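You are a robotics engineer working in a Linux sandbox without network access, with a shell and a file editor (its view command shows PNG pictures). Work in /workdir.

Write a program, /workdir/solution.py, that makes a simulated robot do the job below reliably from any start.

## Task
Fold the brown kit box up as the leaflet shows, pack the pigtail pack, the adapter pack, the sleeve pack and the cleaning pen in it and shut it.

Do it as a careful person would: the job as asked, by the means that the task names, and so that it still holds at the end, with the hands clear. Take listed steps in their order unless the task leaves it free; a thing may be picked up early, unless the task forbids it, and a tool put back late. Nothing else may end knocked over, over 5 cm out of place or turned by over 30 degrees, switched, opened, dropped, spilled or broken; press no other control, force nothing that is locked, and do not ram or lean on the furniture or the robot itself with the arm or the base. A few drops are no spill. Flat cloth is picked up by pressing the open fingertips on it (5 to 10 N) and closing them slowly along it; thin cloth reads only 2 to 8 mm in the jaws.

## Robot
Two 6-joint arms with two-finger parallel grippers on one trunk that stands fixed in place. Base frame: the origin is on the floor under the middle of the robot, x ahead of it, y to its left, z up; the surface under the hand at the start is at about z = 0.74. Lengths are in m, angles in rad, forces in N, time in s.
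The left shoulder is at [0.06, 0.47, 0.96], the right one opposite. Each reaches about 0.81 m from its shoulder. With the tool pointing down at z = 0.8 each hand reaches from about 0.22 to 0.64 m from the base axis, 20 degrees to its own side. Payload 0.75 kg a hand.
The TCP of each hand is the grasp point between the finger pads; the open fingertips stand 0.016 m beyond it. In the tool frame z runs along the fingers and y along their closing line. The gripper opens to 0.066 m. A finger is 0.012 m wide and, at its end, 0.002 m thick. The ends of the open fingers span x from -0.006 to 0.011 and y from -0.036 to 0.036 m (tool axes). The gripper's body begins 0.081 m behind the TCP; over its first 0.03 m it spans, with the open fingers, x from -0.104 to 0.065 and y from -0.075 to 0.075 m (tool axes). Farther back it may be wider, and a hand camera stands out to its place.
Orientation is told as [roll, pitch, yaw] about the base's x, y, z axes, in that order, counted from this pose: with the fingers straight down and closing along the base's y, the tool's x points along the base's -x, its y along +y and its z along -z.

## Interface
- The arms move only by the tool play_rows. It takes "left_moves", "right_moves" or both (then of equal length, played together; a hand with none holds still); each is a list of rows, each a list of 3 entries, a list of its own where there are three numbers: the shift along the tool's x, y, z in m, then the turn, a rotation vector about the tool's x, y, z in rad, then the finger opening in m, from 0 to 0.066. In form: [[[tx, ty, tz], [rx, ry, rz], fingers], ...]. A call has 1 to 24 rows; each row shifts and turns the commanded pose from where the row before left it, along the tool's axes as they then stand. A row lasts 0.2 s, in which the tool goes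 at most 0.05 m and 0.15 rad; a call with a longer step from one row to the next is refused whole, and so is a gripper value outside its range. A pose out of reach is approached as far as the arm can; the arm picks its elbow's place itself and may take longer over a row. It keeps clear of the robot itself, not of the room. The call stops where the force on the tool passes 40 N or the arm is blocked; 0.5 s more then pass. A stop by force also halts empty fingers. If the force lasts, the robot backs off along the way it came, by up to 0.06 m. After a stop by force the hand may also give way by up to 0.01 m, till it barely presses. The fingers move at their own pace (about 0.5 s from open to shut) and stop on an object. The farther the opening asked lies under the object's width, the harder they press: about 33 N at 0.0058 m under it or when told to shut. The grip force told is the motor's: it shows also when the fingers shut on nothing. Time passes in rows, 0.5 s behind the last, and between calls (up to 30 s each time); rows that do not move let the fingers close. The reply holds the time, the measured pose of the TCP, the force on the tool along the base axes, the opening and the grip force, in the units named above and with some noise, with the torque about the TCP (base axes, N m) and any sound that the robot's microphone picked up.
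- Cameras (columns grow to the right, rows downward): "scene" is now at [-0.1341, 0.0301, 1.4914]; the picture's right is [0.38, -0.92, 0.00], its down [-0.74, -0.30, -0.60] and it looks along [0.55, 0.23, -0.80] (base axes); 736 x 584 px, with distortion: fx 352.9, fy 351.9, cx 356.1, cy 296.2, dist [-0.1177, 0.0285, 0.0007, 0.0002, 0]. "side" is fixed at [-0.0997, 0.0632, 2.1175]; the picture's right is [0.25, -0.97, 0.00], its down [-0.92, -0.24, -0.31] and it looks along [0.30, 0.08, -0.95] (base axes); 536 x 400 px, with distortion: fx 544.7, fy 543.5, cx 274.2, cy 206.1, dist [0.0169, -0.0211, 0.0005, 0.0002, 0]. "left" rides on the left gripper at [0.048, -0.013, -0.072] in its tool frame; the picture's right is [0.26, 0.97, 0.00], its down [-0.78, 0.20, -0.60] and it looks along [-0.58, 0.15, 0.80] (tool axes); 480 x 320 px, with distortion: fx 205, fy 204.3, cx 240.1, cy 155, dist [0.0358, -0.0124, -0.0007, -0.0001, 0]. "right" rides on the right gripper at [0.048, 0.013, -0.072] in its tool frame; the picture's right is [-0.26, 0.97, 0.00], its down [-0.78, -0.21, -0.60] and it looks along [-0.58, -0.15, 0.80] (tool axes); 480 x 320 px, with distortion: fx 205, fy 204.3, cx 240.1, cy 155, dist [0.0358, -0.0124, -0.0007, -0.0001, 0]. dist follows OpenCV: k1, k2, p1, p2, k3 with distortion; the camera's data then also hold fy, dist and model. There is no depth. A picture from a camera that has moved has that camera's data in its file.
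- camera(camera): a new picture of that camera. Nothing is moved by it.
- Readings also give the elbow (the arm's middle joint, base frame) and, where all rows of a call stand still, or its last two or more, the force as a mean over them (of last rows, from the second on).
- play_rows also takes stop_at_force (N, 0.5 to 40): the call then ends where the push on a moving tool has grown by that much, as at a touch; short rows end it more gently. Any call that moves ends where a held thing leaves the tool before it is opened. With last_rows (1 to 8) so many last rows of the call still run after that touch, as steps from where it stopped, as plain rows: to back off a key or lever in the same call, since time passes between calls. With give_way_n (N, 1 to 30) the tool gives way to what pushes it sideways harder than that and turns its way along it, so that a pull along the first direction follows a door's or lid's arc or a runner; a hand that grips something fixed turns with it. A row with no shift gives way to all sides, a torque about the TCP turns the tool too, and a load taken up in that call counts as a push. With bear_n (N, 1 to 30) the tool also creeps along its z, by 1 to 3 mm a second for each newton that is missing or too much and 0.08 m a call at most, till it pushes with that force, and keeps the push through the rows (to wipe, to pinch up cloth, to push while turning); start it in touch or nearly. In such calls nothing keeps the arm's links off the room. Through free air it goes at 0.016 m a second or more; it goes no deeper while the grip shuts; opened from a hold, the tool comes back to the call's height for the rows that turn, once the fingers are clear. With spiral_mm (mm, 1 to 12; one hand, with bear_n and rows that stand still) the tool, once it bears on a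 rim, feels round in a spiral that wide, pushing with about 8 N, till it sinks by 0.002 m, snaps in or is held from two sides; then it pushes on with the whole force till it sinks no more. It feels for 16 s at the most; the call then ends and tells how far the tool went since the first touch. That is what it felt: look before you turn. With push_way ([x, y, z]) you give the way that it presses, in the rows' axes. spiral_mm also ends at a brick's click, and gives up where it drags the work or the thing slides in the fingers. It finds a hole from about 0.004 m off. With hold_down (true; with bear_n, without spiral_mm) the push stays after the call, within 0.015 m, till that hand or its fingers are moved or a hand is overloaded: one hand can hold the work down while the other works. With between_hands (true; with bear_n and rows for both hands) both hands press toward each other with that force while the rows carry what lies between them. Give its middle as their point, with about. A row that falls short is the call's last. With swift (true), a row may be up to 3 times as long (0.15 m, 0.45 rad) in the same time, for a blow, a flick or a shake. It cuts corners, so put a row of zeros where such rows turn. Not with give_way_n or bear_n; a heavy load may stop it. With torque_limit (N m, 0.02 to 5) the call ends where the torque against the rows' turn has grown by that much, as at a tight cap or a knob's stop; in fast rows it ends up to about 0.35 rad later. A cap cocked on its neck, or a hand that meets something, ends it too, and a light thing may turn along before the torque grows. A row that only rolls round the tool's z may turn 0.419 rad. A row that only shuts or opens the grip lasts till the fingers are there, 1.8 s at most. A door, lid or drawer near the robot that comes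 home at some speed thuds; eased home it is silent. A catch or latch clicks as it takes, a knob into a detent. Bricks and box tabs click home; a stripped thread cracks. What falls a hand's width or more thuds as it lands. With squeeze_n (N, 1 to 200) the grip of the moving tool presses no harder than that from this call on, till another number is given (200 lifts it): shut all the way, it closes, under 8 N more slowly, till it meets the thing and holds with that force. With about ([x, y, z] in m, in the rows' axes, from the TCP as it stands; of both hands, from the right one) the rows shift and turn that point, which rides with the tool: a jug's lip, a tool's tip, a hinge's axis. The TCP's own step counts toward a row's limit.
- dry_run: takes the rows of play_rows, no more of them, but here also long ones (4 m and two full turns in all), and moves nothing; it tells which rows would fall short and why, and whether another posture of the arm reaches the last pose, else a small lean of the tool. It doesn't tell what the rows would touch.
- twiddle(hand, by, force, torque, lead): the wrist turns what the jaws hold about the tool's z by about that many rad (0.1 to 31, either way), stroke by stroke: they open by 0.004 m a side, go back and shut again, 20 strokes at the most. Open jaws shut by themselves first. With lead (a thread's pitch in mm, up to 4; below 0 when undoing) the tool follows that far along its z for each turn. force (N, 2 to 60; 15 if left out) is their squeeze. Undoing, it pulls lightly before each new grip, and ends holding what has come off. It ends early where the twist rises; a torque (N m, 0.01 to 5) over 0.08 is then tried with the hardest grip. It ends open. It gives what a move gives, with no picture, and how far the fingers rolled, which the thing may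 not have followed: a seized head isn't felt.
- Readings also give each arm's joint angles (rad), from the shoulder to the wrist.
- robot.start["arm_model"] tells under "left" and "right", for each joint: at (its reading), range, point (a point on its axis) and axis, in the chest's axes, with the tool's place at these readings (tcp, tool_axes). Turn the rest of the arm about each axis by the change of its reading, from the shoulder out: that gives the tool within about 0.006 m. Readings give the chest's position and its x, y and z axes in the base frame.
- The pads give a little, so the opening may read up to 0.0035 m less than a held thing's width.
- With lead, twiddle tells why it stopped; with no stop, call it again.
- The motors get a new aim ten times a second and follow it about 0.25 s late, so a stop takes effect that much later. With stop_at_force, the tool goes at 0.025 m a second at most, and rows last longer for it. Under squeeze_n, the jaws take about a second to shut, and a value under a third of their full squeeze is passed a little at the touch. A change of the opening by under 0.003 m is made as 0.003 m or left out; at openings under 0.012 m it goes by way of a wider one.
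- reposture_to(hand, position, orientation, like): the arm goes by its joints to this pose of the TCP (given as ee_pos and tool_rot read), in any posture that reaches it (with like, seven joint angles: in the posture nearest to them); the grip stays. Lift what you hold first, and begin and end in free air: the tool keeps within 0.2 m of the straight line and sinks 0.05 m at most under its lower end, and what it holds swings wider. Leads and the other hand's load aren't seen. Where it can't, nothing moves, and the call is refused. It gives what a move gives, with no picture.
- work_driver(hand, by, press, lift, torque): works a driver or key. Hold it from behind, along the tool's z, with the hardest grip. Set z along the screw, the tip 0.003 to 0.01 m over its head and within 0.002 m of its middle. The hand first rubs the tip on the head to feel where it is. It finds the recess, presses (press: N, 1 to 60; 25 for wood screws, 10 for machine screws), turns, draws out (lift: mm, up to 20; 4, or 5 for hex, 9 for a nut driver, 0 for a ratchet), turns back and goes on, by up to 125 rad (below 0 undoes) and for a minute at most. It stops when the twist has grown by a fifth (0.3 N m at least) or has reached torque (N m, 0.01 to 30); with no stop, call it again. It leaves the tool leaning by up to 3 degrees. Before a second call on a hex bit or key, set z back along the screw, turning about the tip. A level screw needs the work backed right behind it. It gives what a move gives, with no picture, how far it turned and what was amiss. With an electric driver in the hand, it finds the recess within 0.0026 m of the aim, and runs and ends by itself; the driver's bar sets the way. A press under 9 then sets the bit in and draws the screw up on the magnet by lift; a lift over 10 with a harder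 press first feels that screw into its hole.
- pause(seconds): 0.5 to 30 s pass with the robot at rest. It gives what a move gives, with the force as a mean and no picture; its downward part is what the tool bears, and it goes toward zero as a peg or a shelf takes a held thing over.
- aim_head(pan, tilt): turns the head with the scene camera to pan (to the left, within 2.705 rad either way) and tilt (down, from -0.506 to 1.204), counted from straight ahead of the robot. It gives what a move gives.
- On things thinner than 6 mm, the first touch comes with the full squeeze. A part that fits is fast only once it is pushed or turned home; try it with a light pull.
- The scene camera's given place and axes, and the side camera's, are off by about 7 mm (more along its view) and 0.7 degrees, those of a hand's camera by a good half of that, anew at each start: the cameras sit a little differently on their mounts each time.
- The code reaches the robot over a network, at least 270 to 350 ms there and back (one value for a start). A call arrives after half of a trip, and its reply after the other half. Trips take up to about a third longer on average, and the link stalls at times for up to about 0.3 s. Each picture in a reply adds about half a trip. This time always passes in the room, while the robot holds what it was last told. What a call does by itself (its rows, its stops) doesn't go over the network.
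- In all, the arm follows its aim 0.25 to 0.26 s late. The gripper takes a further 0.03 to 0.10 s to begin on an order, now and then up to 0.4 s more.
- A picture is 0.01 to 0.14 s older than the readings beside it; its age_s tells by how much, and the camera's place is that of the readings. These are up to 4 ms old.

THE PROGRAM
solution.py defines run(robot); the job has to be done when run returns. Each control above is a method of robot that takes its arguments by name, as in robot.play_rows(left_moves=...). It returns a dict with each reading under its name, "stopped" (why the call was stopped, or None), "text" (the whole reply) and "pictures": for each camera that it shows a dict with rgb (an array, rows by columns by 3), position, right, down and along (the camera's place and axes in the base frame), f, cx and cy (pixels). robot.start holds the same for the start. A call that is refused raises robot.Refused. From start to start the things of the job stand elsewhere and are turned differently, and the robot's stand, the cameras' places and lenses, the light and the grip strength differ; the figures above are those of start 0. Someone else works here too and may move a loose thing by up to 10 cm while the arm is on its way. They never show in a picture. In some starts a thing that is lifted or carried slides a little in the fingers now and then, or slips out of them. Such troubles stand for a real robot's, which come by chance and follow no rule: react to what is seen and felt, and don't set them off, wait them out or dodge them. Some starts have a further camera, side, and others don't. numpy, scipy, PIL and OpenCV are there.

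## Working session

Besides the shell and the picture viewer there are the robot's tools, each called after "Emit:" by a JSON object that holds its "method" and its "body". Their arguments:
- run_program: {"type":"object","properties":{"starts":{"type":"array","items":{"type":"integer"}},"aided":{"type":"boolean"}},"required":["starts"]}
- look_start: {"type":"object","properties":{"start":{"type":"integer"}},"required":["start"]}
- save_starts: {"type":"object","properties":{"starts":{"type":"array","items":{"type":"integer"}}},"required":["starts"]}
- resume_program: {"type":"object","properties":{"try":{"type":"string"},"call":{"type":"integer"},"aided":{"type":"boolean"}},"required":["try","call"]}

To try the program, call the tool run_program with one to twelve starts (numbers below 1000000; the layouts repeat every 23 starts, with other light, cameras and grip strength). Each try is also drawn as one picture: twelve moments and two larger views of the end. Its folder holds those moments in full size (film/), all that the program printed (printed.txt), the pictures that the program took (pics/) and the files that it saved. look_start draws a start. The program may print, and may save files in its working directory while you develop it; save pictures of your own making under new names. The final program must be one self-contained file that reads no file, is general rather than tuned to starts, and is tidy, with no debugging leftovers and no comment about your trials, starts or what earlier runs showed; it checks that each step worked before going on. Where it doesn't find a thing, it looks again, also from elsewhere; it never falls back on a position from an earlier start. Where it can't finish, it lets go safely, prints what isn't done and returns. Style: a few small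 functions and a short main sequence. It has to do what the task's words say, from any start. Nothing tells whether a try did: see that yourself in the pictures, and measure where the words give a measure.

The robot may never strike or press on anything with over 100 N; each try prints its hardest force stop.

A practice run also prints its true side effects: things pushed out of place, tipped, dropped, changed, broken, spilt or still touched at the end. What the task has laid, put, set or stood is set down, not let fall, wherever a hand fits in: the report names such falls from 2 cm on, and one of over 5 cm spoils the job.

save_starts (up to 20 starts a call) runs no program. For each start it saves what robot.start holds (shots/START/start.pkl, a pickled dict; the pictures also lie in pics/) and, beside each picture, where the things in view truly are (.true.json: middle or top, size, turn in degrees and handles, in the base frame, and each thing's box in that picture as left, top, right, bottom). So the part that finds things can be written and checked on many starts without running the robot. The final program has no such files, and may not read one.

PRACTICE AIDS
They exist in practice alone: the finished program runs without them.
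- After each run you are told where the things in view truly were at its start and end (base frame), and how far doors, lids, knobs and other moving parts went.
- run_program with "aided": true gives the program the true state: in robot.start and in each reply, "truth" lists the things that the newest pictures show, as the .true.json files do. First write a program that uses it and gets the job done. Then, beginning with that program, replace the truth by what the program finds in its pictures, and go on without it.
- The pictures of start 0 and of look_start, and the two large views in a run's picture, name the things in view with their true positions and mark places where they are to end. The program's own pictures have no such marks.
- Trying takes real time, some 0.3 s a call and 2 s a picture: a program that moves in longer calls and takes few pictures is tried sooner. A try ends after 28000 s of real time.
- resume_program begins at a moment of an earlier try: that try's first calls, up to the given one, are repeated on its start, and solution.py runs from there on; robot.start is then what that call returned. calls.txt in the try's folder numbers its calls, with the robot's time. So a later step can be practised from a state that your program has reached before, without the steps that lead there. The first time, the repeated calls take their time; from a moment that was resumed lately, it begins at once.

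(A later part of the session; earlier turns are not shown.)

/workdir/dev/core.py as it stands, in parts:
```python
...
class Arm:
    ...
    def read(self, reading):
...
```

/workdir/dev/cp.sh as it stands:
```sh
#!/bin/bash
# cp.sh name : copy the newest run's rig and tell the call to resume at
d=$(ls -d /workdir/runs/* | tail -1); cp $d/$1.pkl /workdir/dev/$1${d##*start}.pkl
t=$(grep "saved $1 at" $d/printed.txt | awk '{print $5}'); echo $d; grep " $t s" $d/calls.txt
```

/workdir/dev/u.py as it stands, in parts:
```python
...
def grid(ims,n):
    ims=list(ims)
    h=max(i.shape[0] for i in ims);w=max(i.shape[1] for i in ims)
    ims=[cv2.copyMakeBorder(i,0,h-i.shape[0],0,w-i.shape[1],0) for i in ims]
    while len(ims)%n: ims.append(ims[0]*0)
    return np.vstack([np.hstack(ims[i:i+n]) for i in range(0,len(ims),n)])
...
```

Emit:
{"method": "resume_program", "body": {"try": "057_start7", "call": 239, "aided": true}}

```text
start 7: the program ran to its end; ended at 476 s after 24 calls; force stops 0; side effects: none; picture: runs/058_start7/film.png
truly, at the start (base frame, m): brown kit box middle [0.398, 0.134, 0.741], turned 4.0 degrees; pigtail pack middle [0.546, -0.128, 0.75], turned 83.0 degrees; brown kit box inside top [0.398, 0.136, 0.743], turned 4.0 degrees; adapter pack middle [0.391, -0.226, 0.751], turned 18.0 degrees; sleeve pack middle [0.463, -0.126, 0.749], turned 102.0 degrees; cleaning pen middle [0.318, -0.105, 0.749], turned -67.0 degrees; brown kit box left side middle [0.28, 0.125, 0.741], turned to 0.0 degrees (shut 90.0, open 0.0); brown kit box inner wall middle [0.411, -0.043, 0.741], turned to -0.0 degrees (shut 90.0, open 0.0); brown kit box left back ear middle [0.271, 0.242, 0.741], turned to 0.0 degrees (shut 90.0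, open 0.0); brown kit box back wall middle [0.389, 0.252, 0.741], turned to -0.0 degrees (shut 90.0, open 0.0); brown kit box left front ear middle [0.289, 0.008, 0.741], turned to -0.0 degrees (shut 90.0, open 0.0); brown kit box wall top middle [0.409, -0.013, 0.741], turned to -0.0 degrees (shut 90.0, open 0.0); brown kit box front wall middle [0.407, 0.016, 0.741], turned to -0.0 degrees (shut 90.0, open 0.0); brown kit box right side middle [0.515, 0.143, 0.741], turned to 0.0 degrees (shut 90.0, open 0.0); brown kit box right back ear middle [0.506, 0.261, 0.741], turned to 0.0 degrees (shut 90.0, open 0.0); brown kit box left lid wing middle [0.272, 0.36, 0.741], turned to 0.0 degrees (shut 90.0, open 0.0)
truly, at the end (base frame, m): brown kit box middle [0.354, 0.112, 0.742], turned 0.0 degrees; pigtail pack middle [0.546, -0.128, 0.75], turned 83.0 degrees; brown kit box inside top [0.354, 0.114, 0.743], turned 0.0 degrees; adapter pack middle [0.391, -0.226, 0.751], turned 18.0 degrees; sleeve pack middle [0.463, -0.126, 0.749], turned 102.0 degrees; cleaning pen middle [0.318, -0.105, 0.749], turned -67.0 degrees; brown kit box left lid wing middle [0.247, 0.348, 0.742], turned to 0.0 degrees (shut 90.0, open 0.0); brown kit box lid middle [0.355, 0.344, 0.741], turned to 0.0 degrees (shut 90.0, open 0.0); brown kit box left back ear middle [0.292, 0.2, 0.768], turned to 92.0 degrees (shut 90.0, open 0.0); brown kit box lid flap middle [0.355, 0.452, 0.742], turned to 0.1 degrees (shut 90.0, open 0.0); brown kit box back wall middle [0.354, 0.231, 0.742], turned to -0.0 degrees (shut 90.0, open 0.0); brown kit box right back ear middle [0.416, 0.199, 0.768], turned to 91.8 degrees (shut 90.0, open 0.0); brown kit box right lid wing middle [0.463, 0.347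, 0.742], turned to 0.0 degrees (shut 90.0, open 0.0); brown kit box left side middle [0.262, 0.113, 0.768], turned to 89.7 degrees (shut 90.0, open 0.0); brown kit box right side middle [0.445, 0.112, 0.768], turned to 89.7 degrees (shut 90.0, open 0.0)
truly, parts that move: brown kit box left side turns from 90 (shut) to 0 (open) degrees: 0 at the start, 0 to 90 on the way, 89.7 at the end; brown kit box inner wall turns from 90 (shut) to 0 (open) degrees: -0 at the start, -0 to 106.8 on the way, 85.8 at the end; brown kit box left back ear turns from 90 (shut) to 0 (open) degrees: 0 at the start, 0 to 92.3 on the way, 92 at the end; brown kit box back wall turns from 90 (shut) to 0 (open) degrees: -0 at the start, -0.5 to 3.9 on the way, -0 at the end; brown kit box left front ear turns from 90 (shut) to 0 (open) degrees: -0 at the start, -0 to 111 on the way, 89.6 at the end; brown kit box wall top turns from 90 (shut) to 0 (open) degrees: -0 at the start, -0 to 96.9 on the way, 93.4 at the end; brown kit box front wall turns from 90 (shut) to 0 (open) degrees: -0 at the start, -0 to 90.5 on the way, 89.5 at the end; brown kit box right side turns from 90 (shut) to 0 (open) degrees: 0 at the start, 0 to 90 on the way, 89.7 at the end
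located [0.3571 0.111  0.74  ] -0.5 {} 343
  448 truth box [0.354, 0.112, 0.742] yaw 0.0 tilt 0 | LBe=92 RBe=92 Ls=89 Rs=89 
 455 over box [0.354, 0.112, 0.742] yaw 0.0 | WT=78 IW=101 FW=90 LFe=90 RFe=90 Ls=89 Rs=89 [ -1.8 -86.   67.9] [ -1.8 -86.   67.9] F [ 1. -1.  2.] w0.0 
 458 6 box [0.354, 0.112, 0.741] yaw 0.0 | WT=81 IW=98 FW=90 LFe=90 RFe=90 Ls=89 Rs=89 [ -2.4 -84.3  56.3] [ -2.4 -84.3  56.3] F [-2.  4.  9.] w0.0  heard: click, click
    ['heard: click, click']
 460 12 box [0.354, 0.112, 0.741] yaw 0.0 | WT=84 IW=96 FW=90 LFe=90 RFe=90 Ls=89 Rs=89 [ -2.3 -83.9  56.3] [ -2.3 -83.9  56.3] F [ 0. -1. 14.] w0.0 
    []
 463 18 box [0.354, 0.112, 0.741] yaw 0.0 | WT=89 IW=90 FW=90 LFe=90 RFe=90 Ls=89 Rs=89 [ -2.3 -83.   55.3] [ -2.3 -83.   55.3] F [ 2. -2. 18.] w0.0 
    []
 465 25 box [0.354, 0.112, 0.741] yaw 0.0 | WT=92 IW=87 FW=90 LFe=90 RFe=90 Ls=90 Rs=90 [ -2.  -82.7  54.9] [ -2.  -82.7  54.9] F [ 6. -9. 29.] w0.0 
    []
 470 off box [0.354, 0.112, 0.742] yaw 0.0 | WT=93 IW=86 FW=90 LFe=90 RFe=90 Ls=90 Rs=90 [ -1.5 -86.8  69.9] [ -1.5 -86.8  69.9] F [ 1. -1. -5.] w0.0 
    []
located [0.356  0.1113 0.74  ] -0.8 {} 342
  475 truth box [0.354, 0.112, 0.742] yaw 0.0 tilt 0 | LBe=92 RBe=92 Ls=90 Rs=90 
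saved tray at time 474.6
```

```bash
cd /workdir; dev/cp.sh tray; cat src/30_view.py src/40_blank.py src/50_survey.py; cat mk.py; ls shots | tr '\n' ' '; ls shots/7 shots/7/pics
```

```text
/workdir/runs/058_start7
261 474.6 s play_rows


# ---------------------------------------------------------------- pictures

def camera_pose(picture):
    axes = np.transpose([picture["right"], picture["down"], picture["along"]])
    return frame(turn(turn_of(axes)), picture["position"])


def sample(image, pixels, outside=0.0):
    return map_coordinates(image, [pixels[..., 1], pixels[..., 0]], order=1, cval=outside)


class View:
    """A picture, its camera's pose, how brown each pixel is and where the black robot hides the view."""

    def __init__(self, picture, pose, arm=None):
        self.rgb, self.pose, self.arm = picture["rgb"], pose, arm
        self.q = arm.q if arm else None
        self.focus = np.array([picture["f"], picture["fy"]])
        self.centre = np.array([picture["cx"], picture["cy"]])
        self.dist = np.array(picture["dist"], float)
        self.colour = cv2.GaussianBlur(self.rgb.astype(np.float32), (0, 0), 0.7)
        red, _, blue = self.colour.transpose(2, 0, 1)
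        self.brown = (red - blue) / (red + blue + 12)
        self.red = np.ascontiguousarray(red)
        light = self.colour.max(2)
        dark = ((light < 0.4 * np.percentile(light, 85)) & (self.brown < 0.2) | (light < 22)).astype(np.uint8)
        dark = cv2.morphologyEx(dark, cv2.MORPH_OPEN, np.ones((5, 5), np.uint8))
        self.hidden = cv2.dilate(dark, np.ones((5, 5), np.uint8)).astype(np.float32)

    def project(self, points, pose=None):
        pose = self.pose if pose is None else pose
        local = (points - pose[:3, 3]) @ pose[:3, :3]
        flat = local[..., :2] / np.maximum(local[..., 2:], 1e-3)
        r2 = np.minimum((flat ** 2).sum(-1, keepdims=True), 3)
        tangential = 2 * flat * (flat @ self.dist[[3, 2]])[..., None] + r2 * self.dist[[3, 2]]
        return (flat * (1 + self.dist[0] * r2 + self.dist[1] * r2 ** 2) + tangential) * self.focus + self.centre


def peak(response, offsets, least):
    """For each row of responses: whether it has a clear peak, and at which offset."""
    k = np.clip(response.argmax(1), 1, len(offsets) - 2)
    before, top, after = (response[np.arange(len(k)), k + i] for i in (-1, 0, 1))
    finer = np.clip((before - after) / np.minimum(2 * (before - 2 * top + after), -1e-6), -1, 1)
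    clear = (top > least) & (np.minimum(before, after) > 0) & (top >= np.maximum(before, after))
    return clear, offsets[k] + finer * (offsets[1] - offsets[0])


# ---------------------------------------------------------------- the flat blank

# Half of the blank's outline in mm: x across the box, y from the front wall to the lid, from the floor's middle.
OUTLINE = np.array([(0, -201.5), (34, -201.5), (34, -204.3), (68, -204.3), (68, -201.5), (87, -201.5), (89, -147),
                    (133, -147), (143, -127), (143, -88), (144.7, -88), (144.7, 88), (143, 88), (143, 127),
                    (133, 147), (93, 147), (88.5, 150), (98, 154), (108, 162), (118, 175), (130.5, 200),
                    (130.5, 295), (88, 308), (84, 316), (72, 362.5), (0, 362.5)]) / 1000
OUTLINE = np.vstack([OUTLINE, OUTLINE[-2:0:-1] * (-1, 1)])
FINGER_CORNERS = np.array([(0.006, -0.0335, TIP), (0.006, 0.0335, TIP)])


def along_outline(corners, gap=0.004):
    """Points on a polygon's sides, and the sides' outward normals."""
    points, normals = [], []
    for a, b in zip(corners, np.roll(corners, -1, 0)):
        way = unit(b - a)
        for s in np.arange(0.003, np.linalg.norm(b - a) - 0.0025, gap):
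            points.append((*(a + s * way), 0))
            normals.append((way[1], -way[0], 0))
    return np.array(points), np.array(normals)


RIM, RIM_OUT = along_outline(OUTLINE)
CUTS = np.array([(s * 0.093, t * y, CARD, 1, 0, 0) for s in (1, -1) for t in (1, -1) for y in np.arange(0.094, 0.142, 0.004)]
                + [(s * x, -0.0846, CARD, 0, 1, 0) for s in (1, -1) for x in np.arange(0.036, 0.066, 0.0025)])


def cross_lines(view, pose, points, normals):
    """Where edge points show, the unit normals of the edges there, and the pixels in a mm across them."""
    pixels = view.project(points, pose)
    way = unit(view.project(points + np.cross(Z, normals) / 1000, pose) - pixels)
    across = way[:, ::-1] * (1, -1)
    scale = ((view.project(points + normals / 1000, pose) - pixels) * across).sum(1)
    return pixels, across * np.sign(scale)[:, None], np.abs(scale)


def match_rim(view, pose, reach):
    """Points of the blank's rim, where they truly show, and their normals; pose is the camera's over the blank."""
    points = RIM + Z * 0.0025
    pixels, across, _ = cross_lines(view, pose, points, RIM_OUT)
    offsets = np.arange(-reach, reach + 0.1, 0.5)
    line, side = pixels[:, None] + offsets[:, None] * across[:, None], 1.5 * across[:, None]
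    step = sample(view.brown, line - side) - sample(view.brown, line + side)
    step[sample(view.hidden, line - side, 1) + sample(view.hidden, line + side, 1) > 0] = 0
    clear, offset = peak(step, offsets, 0.06)
    return np.c_[points, pixels + offset[:, None] * across, across][clear]


def match_cuts(view, pose, reach):
    """The same for the slits and slots, which show as dark lines."""
    pixels, across, scale = cross_lines(view, pose, CUTS[:, :3], CUTS[:, 3:])
    offsets = np.arange(-reach, reach + 0.1, 0.5)
    line = pixels[:, None] + offsets[:, None] * across[:, None]
    near, far = ((width[:, None] * across)[:, None] for width in (1.2 * scale, 2 * scale + 2))
    middle = sum(sample(view.red, line + k * near) for k in (-1, 0, 1)) / 3
    dip = 1 - middle / (np.minimum(sample(view.red, line - far), sample(view.red, line + far)) + 1)
    dip[sample(view.hidden, line - far, 1) + sample(view.hidden, line + far, 1) > 0] = 0
    clear, offset = peak(dip, offsets, 0.1)
    return np.c_[CUTS[:, :3], pixels + offset[:, None] * across, across][clear]


def misses(view, pose, matches):
    return ((view.project(matches[:, :3], pose) - matches[:, 3:5]) * matches[:, 5:]).sum(1)


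def rim_score(view, pose):
    inner, outer = (view.project(RIM[::3] + k * RIM_OUT[::3], pose) for k in (-0.007, 0.007))
    seen = sample(view.hidden, inner, 1) + sample(view.hidden, outer, 1) == 0
    return (np.clip(sample(view.brown, inner) - sample(view.brown, outer), -0.15, 0.15) * seen).sum()


def fit_camera(view, pose, reaches):
    """The camera's pose over the flat blank, how well each part of it is known, and the number of points that fit."""
    first = pose
    for reach in reaches:
        matches = np.vstack([match_rim(view, pose, reach), match_cuts(view, pose, reach)])
        done = between(first, pose)
        fit = least_squares(lambda x: np.r_[misses(view, pose @ nudge(x), matches), 20 * (x + done)], np.zeros(6),
                            loss="soft_l1" if reach > 5 else "cauchy", f_scale=max(reach / 6, 0.5))
        pose = pose @ nudge(fit.x)
    return pose, fit.jac.T @ fit.jac, int((np.abs(fit.fun[:-6]) < 1).sum())


def table_grid(cell):
    """Points on the table, x down the rows and y along the columns."""
    x, y = np.meshgrid(np.arange(-0.1, 0.8, cell), np.arange(-0.6, 0.8, cell), indexing="ij")
    return np.stack([x, y, np.full_like(x, TABLE)], -1)


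def find_blank(view):
    """Search the table for the blank's outline."""
    cell, size = 0.004, 100
    grid = table_grid(cell)
    pixels = view.project(grid)
    seen = sample(view.hidden, pixels, 1) == 0
    brown = sample(view.brown, pixels)
    brown = np.where(seen, np.clip((brown - np.median(brown[seen])) / 0.12, 0, 1) - 0.5, 0).astype(np.float32)
    best = (-np.inf, None)
    for yaw in np.radians(np.arange(-70, 71, 2)):
        shape = np.zeros((2 * size + 1,) * 2, np.float32)
        corners = OUTLINE @ turn(Z * yaw)[:2, :2].T / cell + size
        cv2.fillPoly(shape, [corners[:, ::-1].round().astype(np.int32)], 1)
        score = cv2.filter2D(brown, -1, 2 * shape - cv2.dilate(shape, np.ones((9, 9))), borderType=cv2.BORDER_CONSTANT)
        at = np.unravel_index(score.argmax(), score.shape)
        best = max(best, (score[at], on_table(*grid[at][:2], yaw)), key=lambda found: found[0])
    return best[1] if best[0] > 800 else None


def finger_corners(views):
    """The pixels of the open fingertips' corners: the fingers are what is dark in all of a hand's pictures."""
    light = np.max([view.rgb.mean(2) for view in views], 0).astype(np.float32)
    light = cv2.resize(light, None, fx=4, fy=4, interpolation=cv2.INTER_CUBIC)
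    found = []
    for corner in FINGER_CORNERS:
        origin = (4 * views[0].project(corner, views[0].arm.mount)).astype(int) - 130
        window = light[origin[1]:origin[1] + 260, origin[0]:origin[0] + 260]
        low, high = np.percentile(window, [2, 60])
        dark = cv2.morphologyEx((window < 0.6 * low + 0.4 * high).astype(np.uint8), cv2.MORPH_OPEN, np.ones((3, 3)))
        pixels = (np.argwhere(dark)[:, ::-1] + origin + 0.5) / 4 - 0.5
        found.append(pixels[np.argmax(pixels @ (-0.6 * np.sign(corner[1]), -0.8))])
    return np.array(found)


def calibrate(rig, head, views):
    """Fit the joints' offsets, the cameras' mounts and the blank's place to pictures of the blank."""
    tips = {arm: finger_corners([v for v in views if v.arm is arm]) for arm in rig.arms}
    first = {arm: next(v for v in views if v.arm is arm) for arm in rig.arms}
    spread = np.r_[[1] * 3, [0.012] * 3, 0.005, 0.005, 0.01, np.tile(np.r_[[0.05] * 6, [0.006] * 3, 0.002, 0.002, 0.005], 2)]

    def unpack(x):
        parts = {arm: (p[:6], arm.mount @ nudge(p[6:])) for arm, p in zip(rig.arms, x[9:].reshape(2, 12))}
        return rig.box @ frame(turn(Z * x[2]), (x[0], x[1], 0)), nudge(x[3:9]), parts

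    def cameras(x):
        box, head_error, parts = unpack(x)
        poses = [head.pose @ head_error] + [v.arm.chain(v.q + parts[v.arm][0])[0] @ parts[v.arm][1] for v in views]
        return [np.linalg.solve(box, pose) for pose in poses]

    def residuals(x):
        parts = unpack(x)[2]
        return np.concatenate([weight @ between(pose, camera) for (pose, weight), camera in zip(fits, cameras(x))]
                              + [2 * (first[a].project(FINGER_CORNERS, parts[a][1]) - tips[a]).ravel() for a in rig.arms]
                              + [x / spread])

    x = np.zeros(len(spread))
    turns = [nudge(np.radians([a, b, c, 0, 0, 0])) for a in np.arange(-9, 9.1, 1.5) for b in np.arange(-9, 9.1, 1.5) for c in range(-8, 9, 4)]
    for attempt in range(3):
        fits, counts = [], []
        for view, pose in zip([head] + views, cameras(x)):
            if attempt == 0 and view.arm:
                pose = max((pose @ t for t in turns), key=lambda p: rim_score(view, p))
            pose, information, count = fit_camera(view, pose, (12, 8, 5, 3, 2) if attempt < 2 else (5, 3, 2))
            play = np.repeat([0.005, 0.0015] if view.arm else [0.0005, 0.0005], 3)
            fits.append((pose, np.linalg.inv(np.linalg.cholesky(np.linalg.inv(information) + np.diag(play ** 2)))))
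            counts.append(count)
        fit = least_squares(residuals, x, x_scale=np.minimum(spread, 0.02), loss="cauchy" if attempt else "soft_l1", f_scale=2.5, max_nfev=25)
        x = fit.x
        debug("calibration", counts, "rms", np.sqrt(np.mean(fit.fun ** 2)).round(2), np.abs(fit.fun).max().round(1))
    rig.box, rig.head_error, parts = unpack(x)
    for arm, (offset, mount) in parts.items():
        arm.offset, arm.mount = offset, mount
    debug(x[3:9].round(4), x[9:].reshape(2, 12).round(4))
    return min(np.median([n for n, v in zip(counts[1:], views) if v.arm is arm]) for arm in rig.arms) > 80


# ---------------------------------------------------------------- survey

def parked(arm):
    side = 1 if arm.name == "left" else -1
    return frame(tool(-30 * side), (0.26, 0.36 * side, 1.08))


def park(rig):
    for arm in rig.arms:
        arm.grip = OPEN
    rig.move({arm: [parked(arm)] for arm in rig.arms})


def survey_poses(arm, box):
    """Tool poses from which a hand sees much of the blank."""
    x = np.clip(box[0, 3], 0.33, 0.38)
    if arm.name == "left":
        y = np.clip(box[1, 3], 0.1, 0.22)
        spots = [(-0.06, 0.1, 0.93, 0, 10, 180), (-0.07, -0.04, 0.87, 0, 0, 0), (0, 0.04, 0.85, -80, 0, 0),
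                 (0.01, -0.02, 0.85, -100, 15, 180), (0, -0.03, 0.88, 20, 25, -90), (0.02, -0.06, 0.86, 75, 20, -60)]
    else:
        y = np.clip(box[1, 3], 0.0, 0.14)
        spots = [(-0.06, -0.12, 0.93, 20, 10, 120), (-0.07, -0.09, 0.87, 0, 15, 70), (0, -0.2, 0.86, 80, 5, 90),
                 (0, -0.14, 0.83, 100, 25, 70), (0.01, -0.1, 0.87, 40, 25, 110), (0.01, -0.08, 0.86, -60, 30, 65)]
    return [frame(tool(*spot[3:]), (x + spot[0], y + spot[1], spot[2])) for spot in spots]


def survey(rig):
    """Find the blank and calibrate both arms on it."""
    park(rig)
    rig.note(rig.robot.aim_head(pan=0.1, tilt=0.95))
    head = rig.look()
    rig.box = find_blank(head)
    if rig.box is None:
        raise Failed("the blank was not found")
    debug("blank", rig.box[:3, 3], np.degrees(turn_of(rig.box[:3, :3])[2]))
    views = []
    for arm in rig.arms:
        for pose in survey_poses(arm, rig.box):
            rig.go(arm, pose, wait=1)
            views.append(rig.look(arm))
        rig.go(arm, frame(tool(), parked(arm)[:3, 3] * (1, 0.7, 0.95)), parked(arm))
    keep("survey", (head, views, rig.box, rig.arms))
    if not calibrate(rig, head, views):
        raise Failed("the arms could not be calibrated")
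    debug("blank", rig.box[:3, 3], np.degrees(turn_of(rig.box[:3, :3])[2]))
#!/usr/bin/env python3
"""mk.py experiment.py [rig.pkl]: build solution.py from src/ and an experiment"""
import sys,glob,base64,zlib,pickle
s=''.join(open(f).read() for f in sorted(glob.glob('/workdir/src/[0-8]*.py')))
if len(sys.argv)>2:
    d=pickle.load(open(sys.argv[2],'rb')); d['rest']['heard']=''; d['rest']['reply']['pictures']={}
    s+='\nBLOB=%r\n'%base64.b64encode(zlib.compress(pickle.dumps(d))).decode()
open('/workdir/dev/core.py','w').write(s)
s+=(open('/workdir/dev/h.py').read() if 'dev/' in sys.argv[1] else '')+open(sys.argv[1]).read()
open('/workdir/solution.py','w').write(s); compile(s,'s','exec')
0 1 10 11 12 13 14 15 16 17 18 19 2 20 21 22 3 4 5 6 7 8 9 shots/7:
pics
start.pkl

shots/7/pics:
000_left.json
000_left.png
000_left.true.json
000_right.json
000_right.png
000_right.true.json
000_scene.json
000_scene.png
000_scene.true.json
000_side.json
000_side.png
000_side.true.json
```

View /workdir/dev/layouts.png

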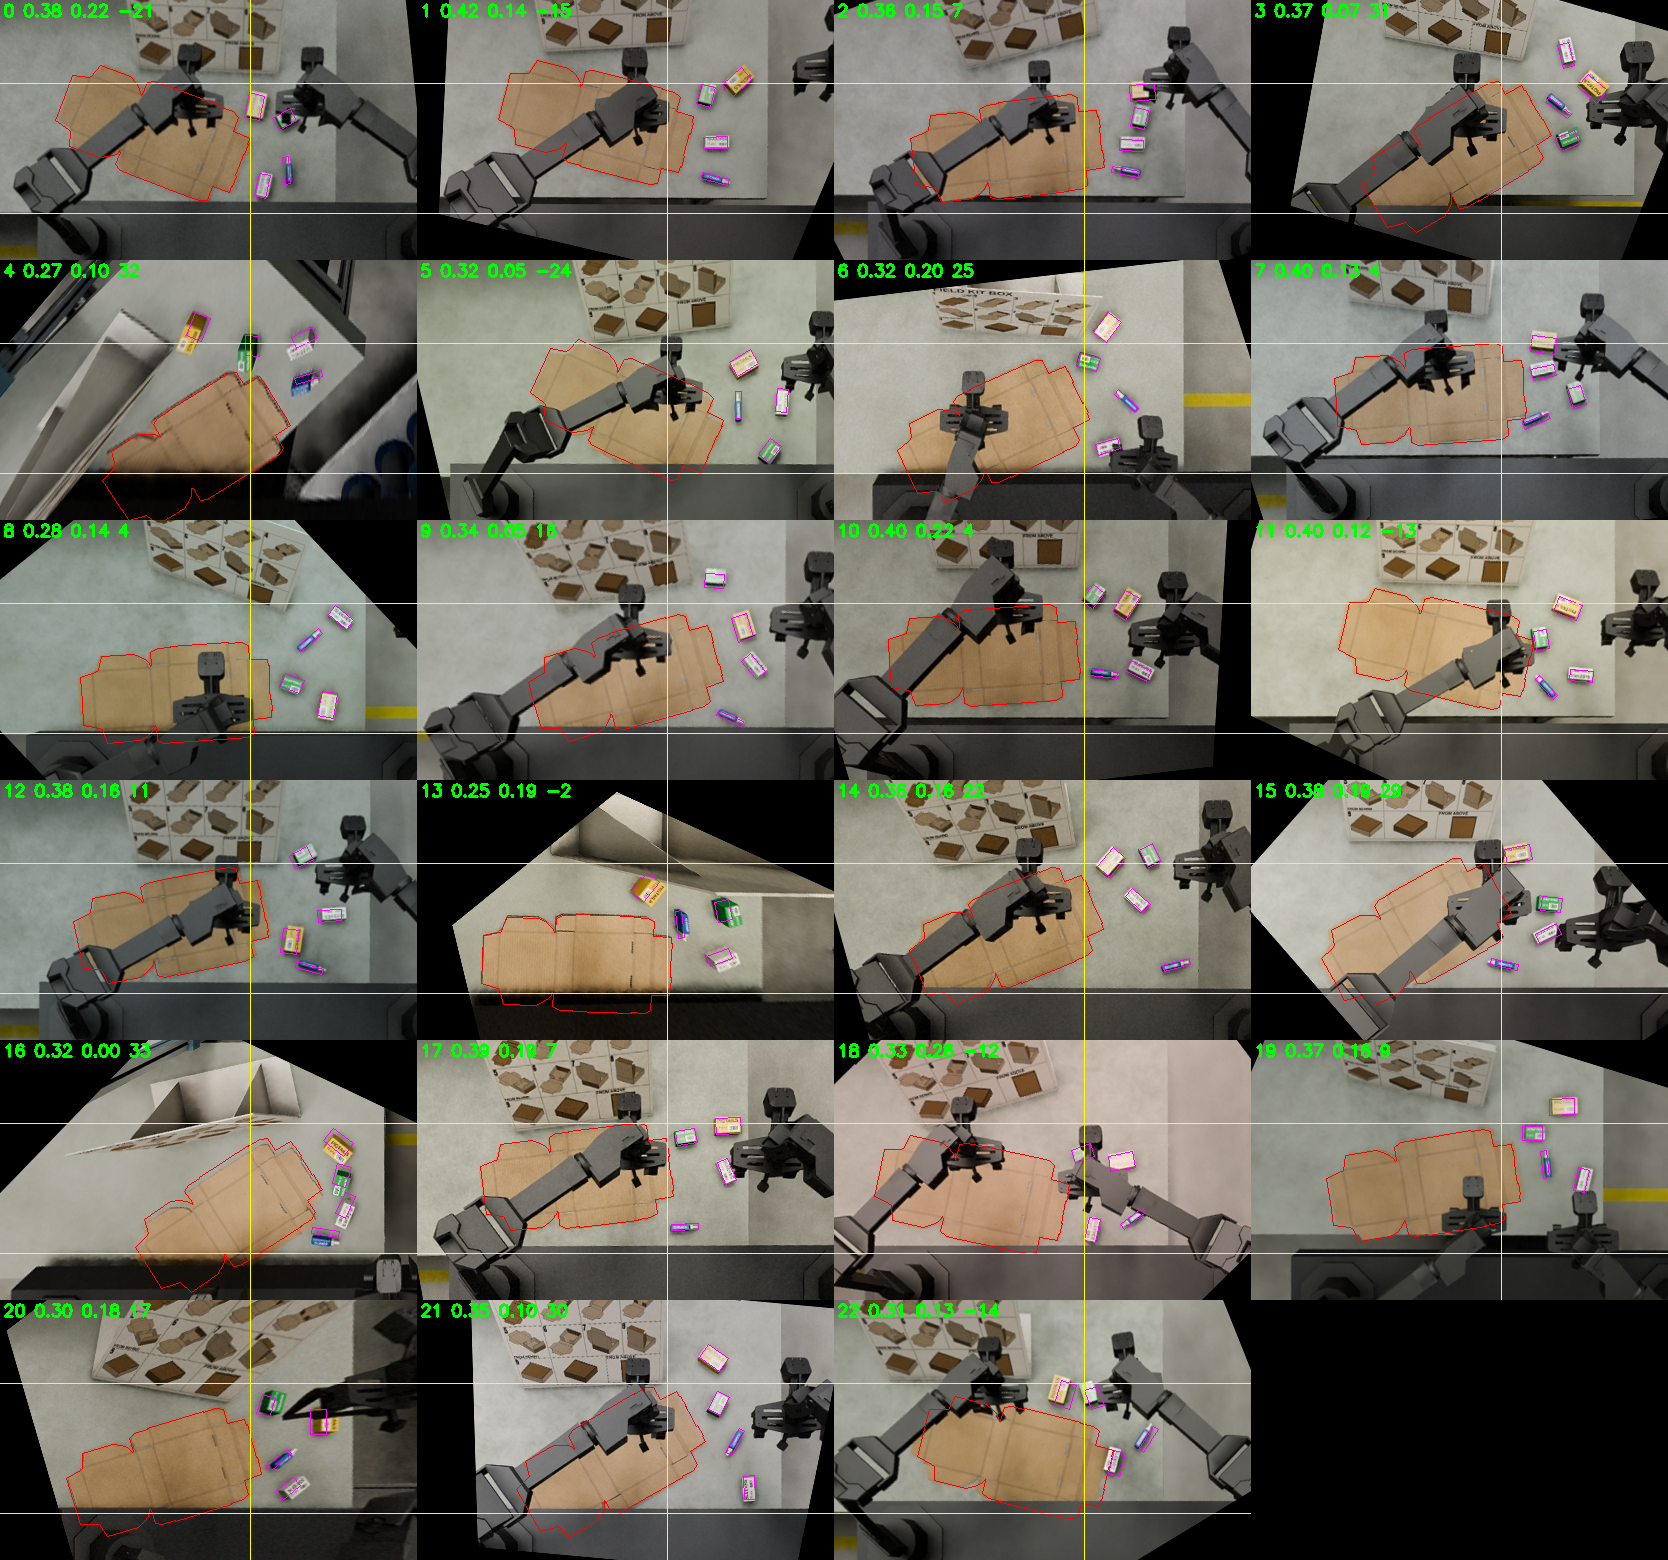

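```bash
cd /workdir; python3 - <<'E'
import json,cv2,numpy as np
print(open('shots/7/pics/000_scene.true.json').read()[:1500])
rows=[]
for s in range(23):
    im=cv2.imread(f'shots/{s}/pics/000_scene.png'); T=json.load(open(f'shots/{s}/pics/000_scene.true.json'))
    T=T if isinstance(T,list) else T['things']
    tiles=[]
    for n in ('pigtail','adapter','sleeve','pen'):
        t=[t for t in T if n in t['name']]
        if not t: tiles.append(np.zeros((120,120,3),np.uint8)); continue
        b=[v for k,v in t[0].items() if 'box' in k][0]; cx,cy=int((b[0]+b[2])/2),int((b[1]+b[3])/2)
        tiles.append(cv2.resize(cv2.getRectSubPix(im,(48,48),(cx,cy)),(120,120),interpolation=cv2.INTER_CUBIC))
    r=np.hstack(tiles); cv2.putText(r,str(s),(2,14),0,.5,(0,0,255),1); rows.append(r)
rows.append(np.zeros_like(rows[0]))
cv2.imwrite('dev/a.png',np.hstack([np.vstack(rows[i*8:i*8+8]) for i in range(3)]))
E
```

```text
{"time_s": 0.0, "things": [{"name": "brown kit box", "centre": [0.398, 0.134, 0.741], "size": [0.183, 0.183, 0.003], "yaw": 4.0, "tilt": 0, "foot_top_z": [0.74, 0.743], "box": [193, 314, 291, 408]}, {"name": "pigtail pack", "centre": [0.546, -0.128, 0.75], "size": [0.075, 0.048, 0.02], "yaw": 83.0, "tilt": 0, "foot_top_z": [0.74, 0.76], "box": [336, 273, 371, 295]}, {"name": "brown kit box inside", "top": [0.398, 0.136, 0.743], "size": [0.156, 0.146], "yaw": 4.0}, {"name": "adapter pack", "centre": [0.391, -0.226, 0.751], "size": [0.06, 0.042, 0.022], "yaw": 18.0, "tilt": 0, "foot_top_z": [0.74, 0.762], "box": [396, 315, 429, 349]}, {"name": "sleeve pack", "centre": [0.463, -0.126, 0.749], "size": [0.07, 0.034, 0.018], "yaw": 102.0, "tilt": 0, "foot_top_z": [0.74, 0.758], "box": [341, 299, 377, 325]}, {"name": "cleaning pen", "centre": [0.318, -0.105, 0.749], "size":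 [0.082, 0.018, 0.018], "yaw": -67.0, "tilt": 0, "foot_top_z": [0.74, 0.758], "box": [343, 359, 380, 385]}, {"name": "brown kit box left side", "centre": [0.28, 0.125, 0.741], "moves": "turns", "axis": [-0.08, 1.0, 0.0], "pivot": [0.306, 0.127, 0.741], "now": 0.0, "shut_open": [90.0, 0.0], "box": [196, 384, 294, 434]}, {"name": "brown kit box inner wall", "centre": [0.411, -0.043, 0.741], "handles": [[0.413, -0.061, 0.741]], "moves": "turns", "axis": [-1.0, -0.08, 0.0], "pivot": [0.409, -0.017, 0.741], "now": -0.0, "shut_open": [90.0, 0.0], "box": [305, 306, 346, 378]}, {"name": "brown kit box left back ear", "cen
```

View /workdir/dev/a.png

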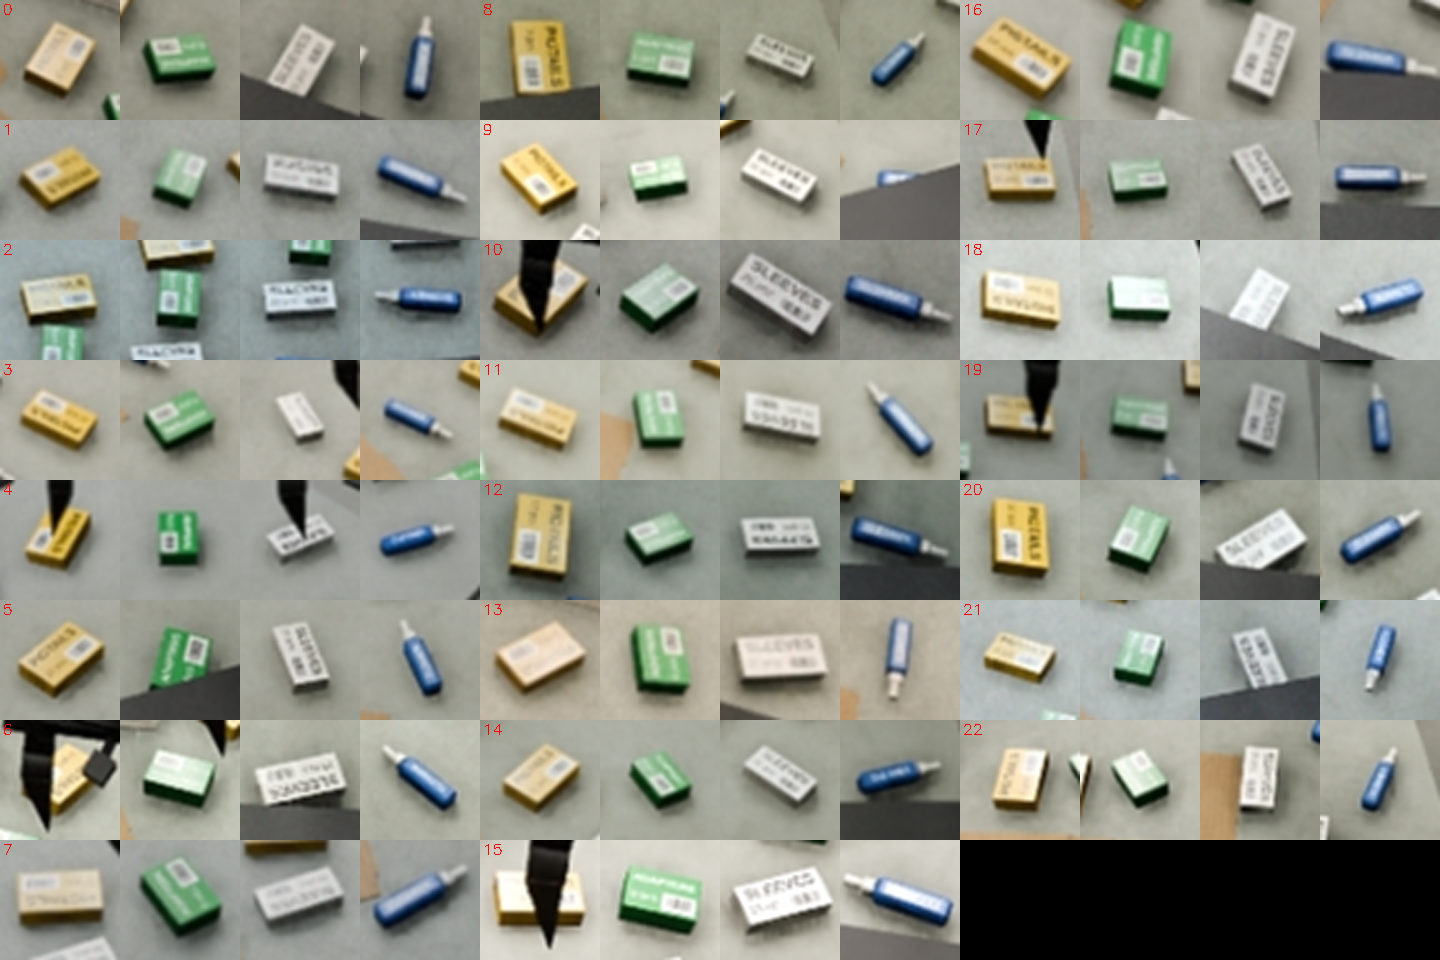

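```bash
cd /workdir; grep -l dry_run dev/*.py; grep -h -A6 dry_run dev/e1[0-9].py dev/e[0-9].py | head -30; cat dev/u.py; python3 - <<'E'
import json,glob,numpy as np
L={}
for s in range(23):
    T={}
    for f in glob.glob(f'shots/{s}/pics/*.true.json'):
        for t in json.load(open(f))['things']: T[t['name']]=t
    L[s]={n:(*T[n]['centre'][:2],T[n]['yaw']) for n in ('brown kit box','pigtail pack','adapter pack','sleeve pack','cleaning pen') if n in T}
    print(s,' | '.join('%s %.2f %.2f %4.0f r%.2f'%(n[:3],x,y,a,min(np.hypot(x-.06,y+.47),np.hypot(x-.06,y-.47))) for n,(x,y,a) in L[s].items()))
json.dump(L,open('dev/lay.json','w'))
E
```

```text
dev/e10.py
    t=robot.dry_run(**{arm.name+'_moves':rows_to(arm.command,poses)})['text']
    m=re.search(r'row (\d+): ([^;]*); short by ([\d.]+) m',t)
    return (int(m.group(1)),m.group(2)[-22:],float(m.group(3))) if m else t
def run(robot):
    rig=load_rig(robot,BLOB); L,R=rig.arms
    for spin,lean,toward in ((-90,0,0),(-90,8,0),(-90,20,0),(-90,-10,0),(90,0,0),(0,0,0),(0,20,0),(-45,0,0),(-90,25,-90),(-90,-25,-90),(0,25,-90)):
        out=[]
import json,pickle,numpy as np,cv2,glob,sys
np.set_printoptions(suppress=True,linewidth=200,precision=4)
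def proj(p,P):
    q=(P-p['position'])@np.array([p['right'],p['down'],p['along']]).T
    x,y=q[...,0]/q[...,2],q[...,1]/q[...,2]; k1,k2,p1,p2,k3=p['dist']; r=x*x+y*y; f=1+k1*r+k2*r*r
    return np.stack([(x*f+2*p1*x*y+p2*(r+2*x*x))*p['f']+p['cx'],(y*f+p1*(r+2*y*y)+2*p2*x*y)*p['fy']+p['cy']],-1)
def ray(p,uv):
    K=np.array([[p['f'],0,p['cx']],[0,p['fy'],p['cy']],[0,0,1]])
    x,y=cv2.undistortPoints(np.array([[uv]],float),K,np.array(p['dist']))[0,0]
    d=x*np.array(p['right'])+y*np.array(p['down'])+p['along']; return d/np.linalg.norm(d)
def tri(obs):
    A=np.zeros((3,3));b=np.zeros(3)
    for p,uv in obs:
        d=ray(p,uv);M=np.eye(3)-np.outer(d,d);A+=M;b+=M@p['position']
    return np.linalg.solve(A,b)
def start(s): return pickle.load(open(f'/workdir/shots/{s}/start.pkl','rb'))
def truth(s):
    T={}
    for f in glob.glob(f'/workdir/shots/{s}/pics/*.true.json'):
        for t in json.load(open(f))['things']: T[t['name']]=t
    return T
def grid(ims,n):
    ims=list(ims)
    h=max(i.shape[0] for i in ims);w=max(i.shape[1] for i in ims)
    ims=[cv2.copyMakeBorder(i,0,h-i.shape[0],0,w-i.shape[1],0) for i in ims]
    while len(ims)%n: ims.append(ims[0]*0)
    return np.vstack([np.hstack(ims[i:i+n]) for i in range(0,len(ims),n)])
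COL=[(0,0,220),(0,150,0),(220,0,0),(180,180,0),(180,0,180),(0,170,220),(0,0,0)]
def plot(Y,Y2=None,w=800,h=260,title=''):
    Y=np.array(Y,float).reshape(len(Y),-1); al=Y if Y2 is None else np.r_[Y,Y2]
    lo,hi=al.min(),al.max(); im=np.full((h,w,3),255,np.uint8)
    fy=lambda v:(h-10-(v-lo)/(hi-lo+1e-9)*(h-20))
    st=10**np.floor(np.log10((hi-lo)/2+1e-9)); st*=1 if (hi-lo)/st<8 else 2
    for v in np.arange(np.ceil(lo/st)*st,hi,st): cv2.line(im,(0,int(fy(v))),(w,int(fy(v))),(220,220,220)); cv2.putText(im,'%g'%round(v,3),(0,int(fy(v))),0,.4,(0,0,0))
    X=30+np.arange(len(Y))*(w-40)/len(Y)
    for Z,t in((Y,2),(Y2,1)):
        if Z is None: continue
        for i in range(Z.shape[1]): cv2.polylines(im,[np.c_[X,fy(Z[:,i])].astype(np.int32)],False,COL[i],t,cv2.LINE_AA)
    cv2.putText(im,title,(40,14),0,.5,(0,0,0)); return im
def moves(run):
    f=open(f'/workdir/runs/{run}/moves.pkl','rb'); out=[]
    while True:
        try: out.append(pickle.load(f))
        except EOFError: return out
0 bro 0.38 0.22  -21 r0.40 | pig 0.48 -0.01  -12 r0.62 | ada 0.44 -0.10  118 r0.53 | sle 0.24 -0.04  -13 r0.47 | cle 0.29 -0.11    3 r0.43
1 bro 0.42 0.14  -15 r0.49 | pig 0.56 -0.21  132 r0.56 | ada 0.51 -0.12  -15 r0.58 | sle 0.37 -0.14  -89 r0.45 | cle 0.26 -0.14 -105 r0.39
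2 bro 0.36 0.15    7 r0.44 | pig 0.52 -0.17  -86 r0.55 | ada 0.45 -0.17  168 r0.49 | sle 0.36 -0.14  -91 r0.45 | cle 0.28 -0.12   79 r0.41
3 bro 0.37 0.07   31 r0.51 | pig 0.54 -0.27   49 r0.51 | ada 0.38 -0.20  112 r0.42 | sle 0.64 -0.19 -166 r0.64 | cle 0.48 -0.17 -128 r0.51
4 bro 0.27 0.10   32 r0.43 | pig 0.60 0.16  158 r0.63 | ada 0.54 -0.01  178 r0.67 | sle 0.57 -0.16  116 r0.59 | cle 0.45 -0.17  -73 r0.49
5 bro 0.32 0.05  -24 r0.50 | pig 0.49 -0.23  -60 r0.49 | ada 0.23 -0.31  -36 r0.24 | sle 0.38 -0.34  175 r0.34 | cle 0.37 -0.21    2 r0.40
6 bro 0.32 0.20   25 r0.37 | pig 0.60 -0.07  142 r0.67 | ada 0.49 -0.01   74 r0.63 | sle 0.24 -0.07  107 r0.44 | cle 0.38 -0.13   47 r0.47
7 bro 0.40 0.13    4 r0.48 | pig 0.55 -0.13   83 r0.59 | ada 0.39 -0.23   18 r0.41 | sle 0.46 -0.13  102 r0.53 | cle 0.32 -0.10  -67 r0.45
8 bro 0.28 0.14    4 r0.40 | pig 0.25 -0.23  170 r0.30 | ada 0.31 -0.13 -109 r0.43 | sle 0.51 -0.27 -128 r0.49 | cle 0.44 -0.18  -49 r0.48
9 bro 0.34 0.05   16 r0.51 | pig 0.48 -0.23 -162 r0.48 | ada 0.62 -0.14   86 r0.65 | sle 0.36 -0.26 -140 r0.37 | cle 0.21 -0.19 -113 r0.32
10 bro 0.40 0.22    4 r0.42 | pig 0.55 -0.12  -32 r0.60 | ada 0.57 -0.03  -37 r0.68 | sle 0.35 -0.16 -117 r0.42 | cle 0.34 -0.06  -97 r0.50
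11 bro 0.40 0.12  -13 r0.49 | pig 0.54 -0.20   69 r0.55 | ada 0.44 -0.12    9 r0.52 | sle 0.33 -0.24   85 r0.36 | cle 0.30 -0.14   42 r0.41
12 bro 0.38 0.16   11 r0.44 | pig 0.32 -0.12  172 r0.44 | ada 0.57 -0.15  118 r0.60 | sle 0.39 -0.24   94 r0.41 | cle 0.24 -0.18 -106 r0.34
13 bro 0.25 0.19   -2 r0.34 | pig 0.48 0.07  141 r0.58 | ada 0.41 -0.17   13 r0.46 | sle 0.27 -0.16  -69 r0.38 | cle 0.37 -0.04 -175 r0.53
14 bro 0.36 0.16   22 r0.43 | pig 0.55 -0.08  -41 r0.63 | ada 0.57 -0.20 -153 r0.58 | sle 0.44 -0.16 -132 r0.49 | cle 0.25 -0.28  -76 r0.27
15 bro 0.38 0.19   29 r0.43 | pig 0.58 -0.05  -79 r0.67 | ada 0.43 -0.15  -95 r0.49 | sle 0.34 -0.14  -64 r0.43 | cle 0.25 -0.01   79 r0.50
16 bro 0.32 0.00   33 r0.53 | pig 0.49 -0.26 -128 r0.48 | ada 0.40 -0.27  164 r0.39 | sle 0.31 -0.28  156 r0.31 | cle 0.23 -0.23  -98 r0.29
17 bro 0.39 0.19    7 r0.43 | pig 0.54 -0.18  -88 r0.56 | ada 0.51 -0.06  -81 r0.61 | sle 0.41 -0.18 -158 r0.45 | cle 0.24 -0.05  -89 r0.45
18 bro 0.33 0.26  -12 r0.34 | pig 0.44 -0.11  100 r0.52 | ada 0.46 0.00  -71 r0.61 | sle 0.23 -0.02  168 r0.48 | cle 0.27 -0.15  127 r0.38
19 bro 0.37 0.16    9 r0.44 | pig 0.60 -0.18  -88 r0.61 | ada 0.52 -0.09  -91 r0.60 | sle 0.38 -0.24  167 r0.39 | cle 0.43 -0.13    6 r0.50
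20 bro 0.30 0.18   17 r0.37 | pig 0.44 -0.20  178 r0.46 | ada 0.48 -0.05  163 r0.60 | sle 0.23 -0.11  -51 r0.40 | cle 0.32 -0.09  -51 r0.47
21 bro 0.35 0.10   30 r0.47 | pig 0.63 -0.14 -125 r0.66 | ada 0.49 -0.15  -27 r0.53 | sle 0.24 -0.25    4 r0.29 | cle 0.38 -0.20  151 r0.41
22 bro 0.31 0.13  -14 r0.42 | pig 0.52 0.06  -16 r0.62 | ada 0.51 -0.03   19 r0.63 | sle 0.31 -0.10  164 r0.45 | cle 0.38 -0.19  -33 r0.43
```

```bash
cd /workdir; python3 - <<'E'
import cv2,sys
sys.path.insert(0,'dev')
from u import *
ims=[]
for s in (4,16,13,20,22,8,18,6,21):
    im=cv2.imread(f'shots/{s}/pics/000_scene.png'); im=cv2.resize(im,(552,438),interpolation=cv2.INTER_AREA); cv2.putText(im,str(s),(4,24),0,.9,(0,0,255),2); ims.append(im)
cv2.imwrite('dev/a.png',grid(ims,3))
E
```

```text
(no output)
```

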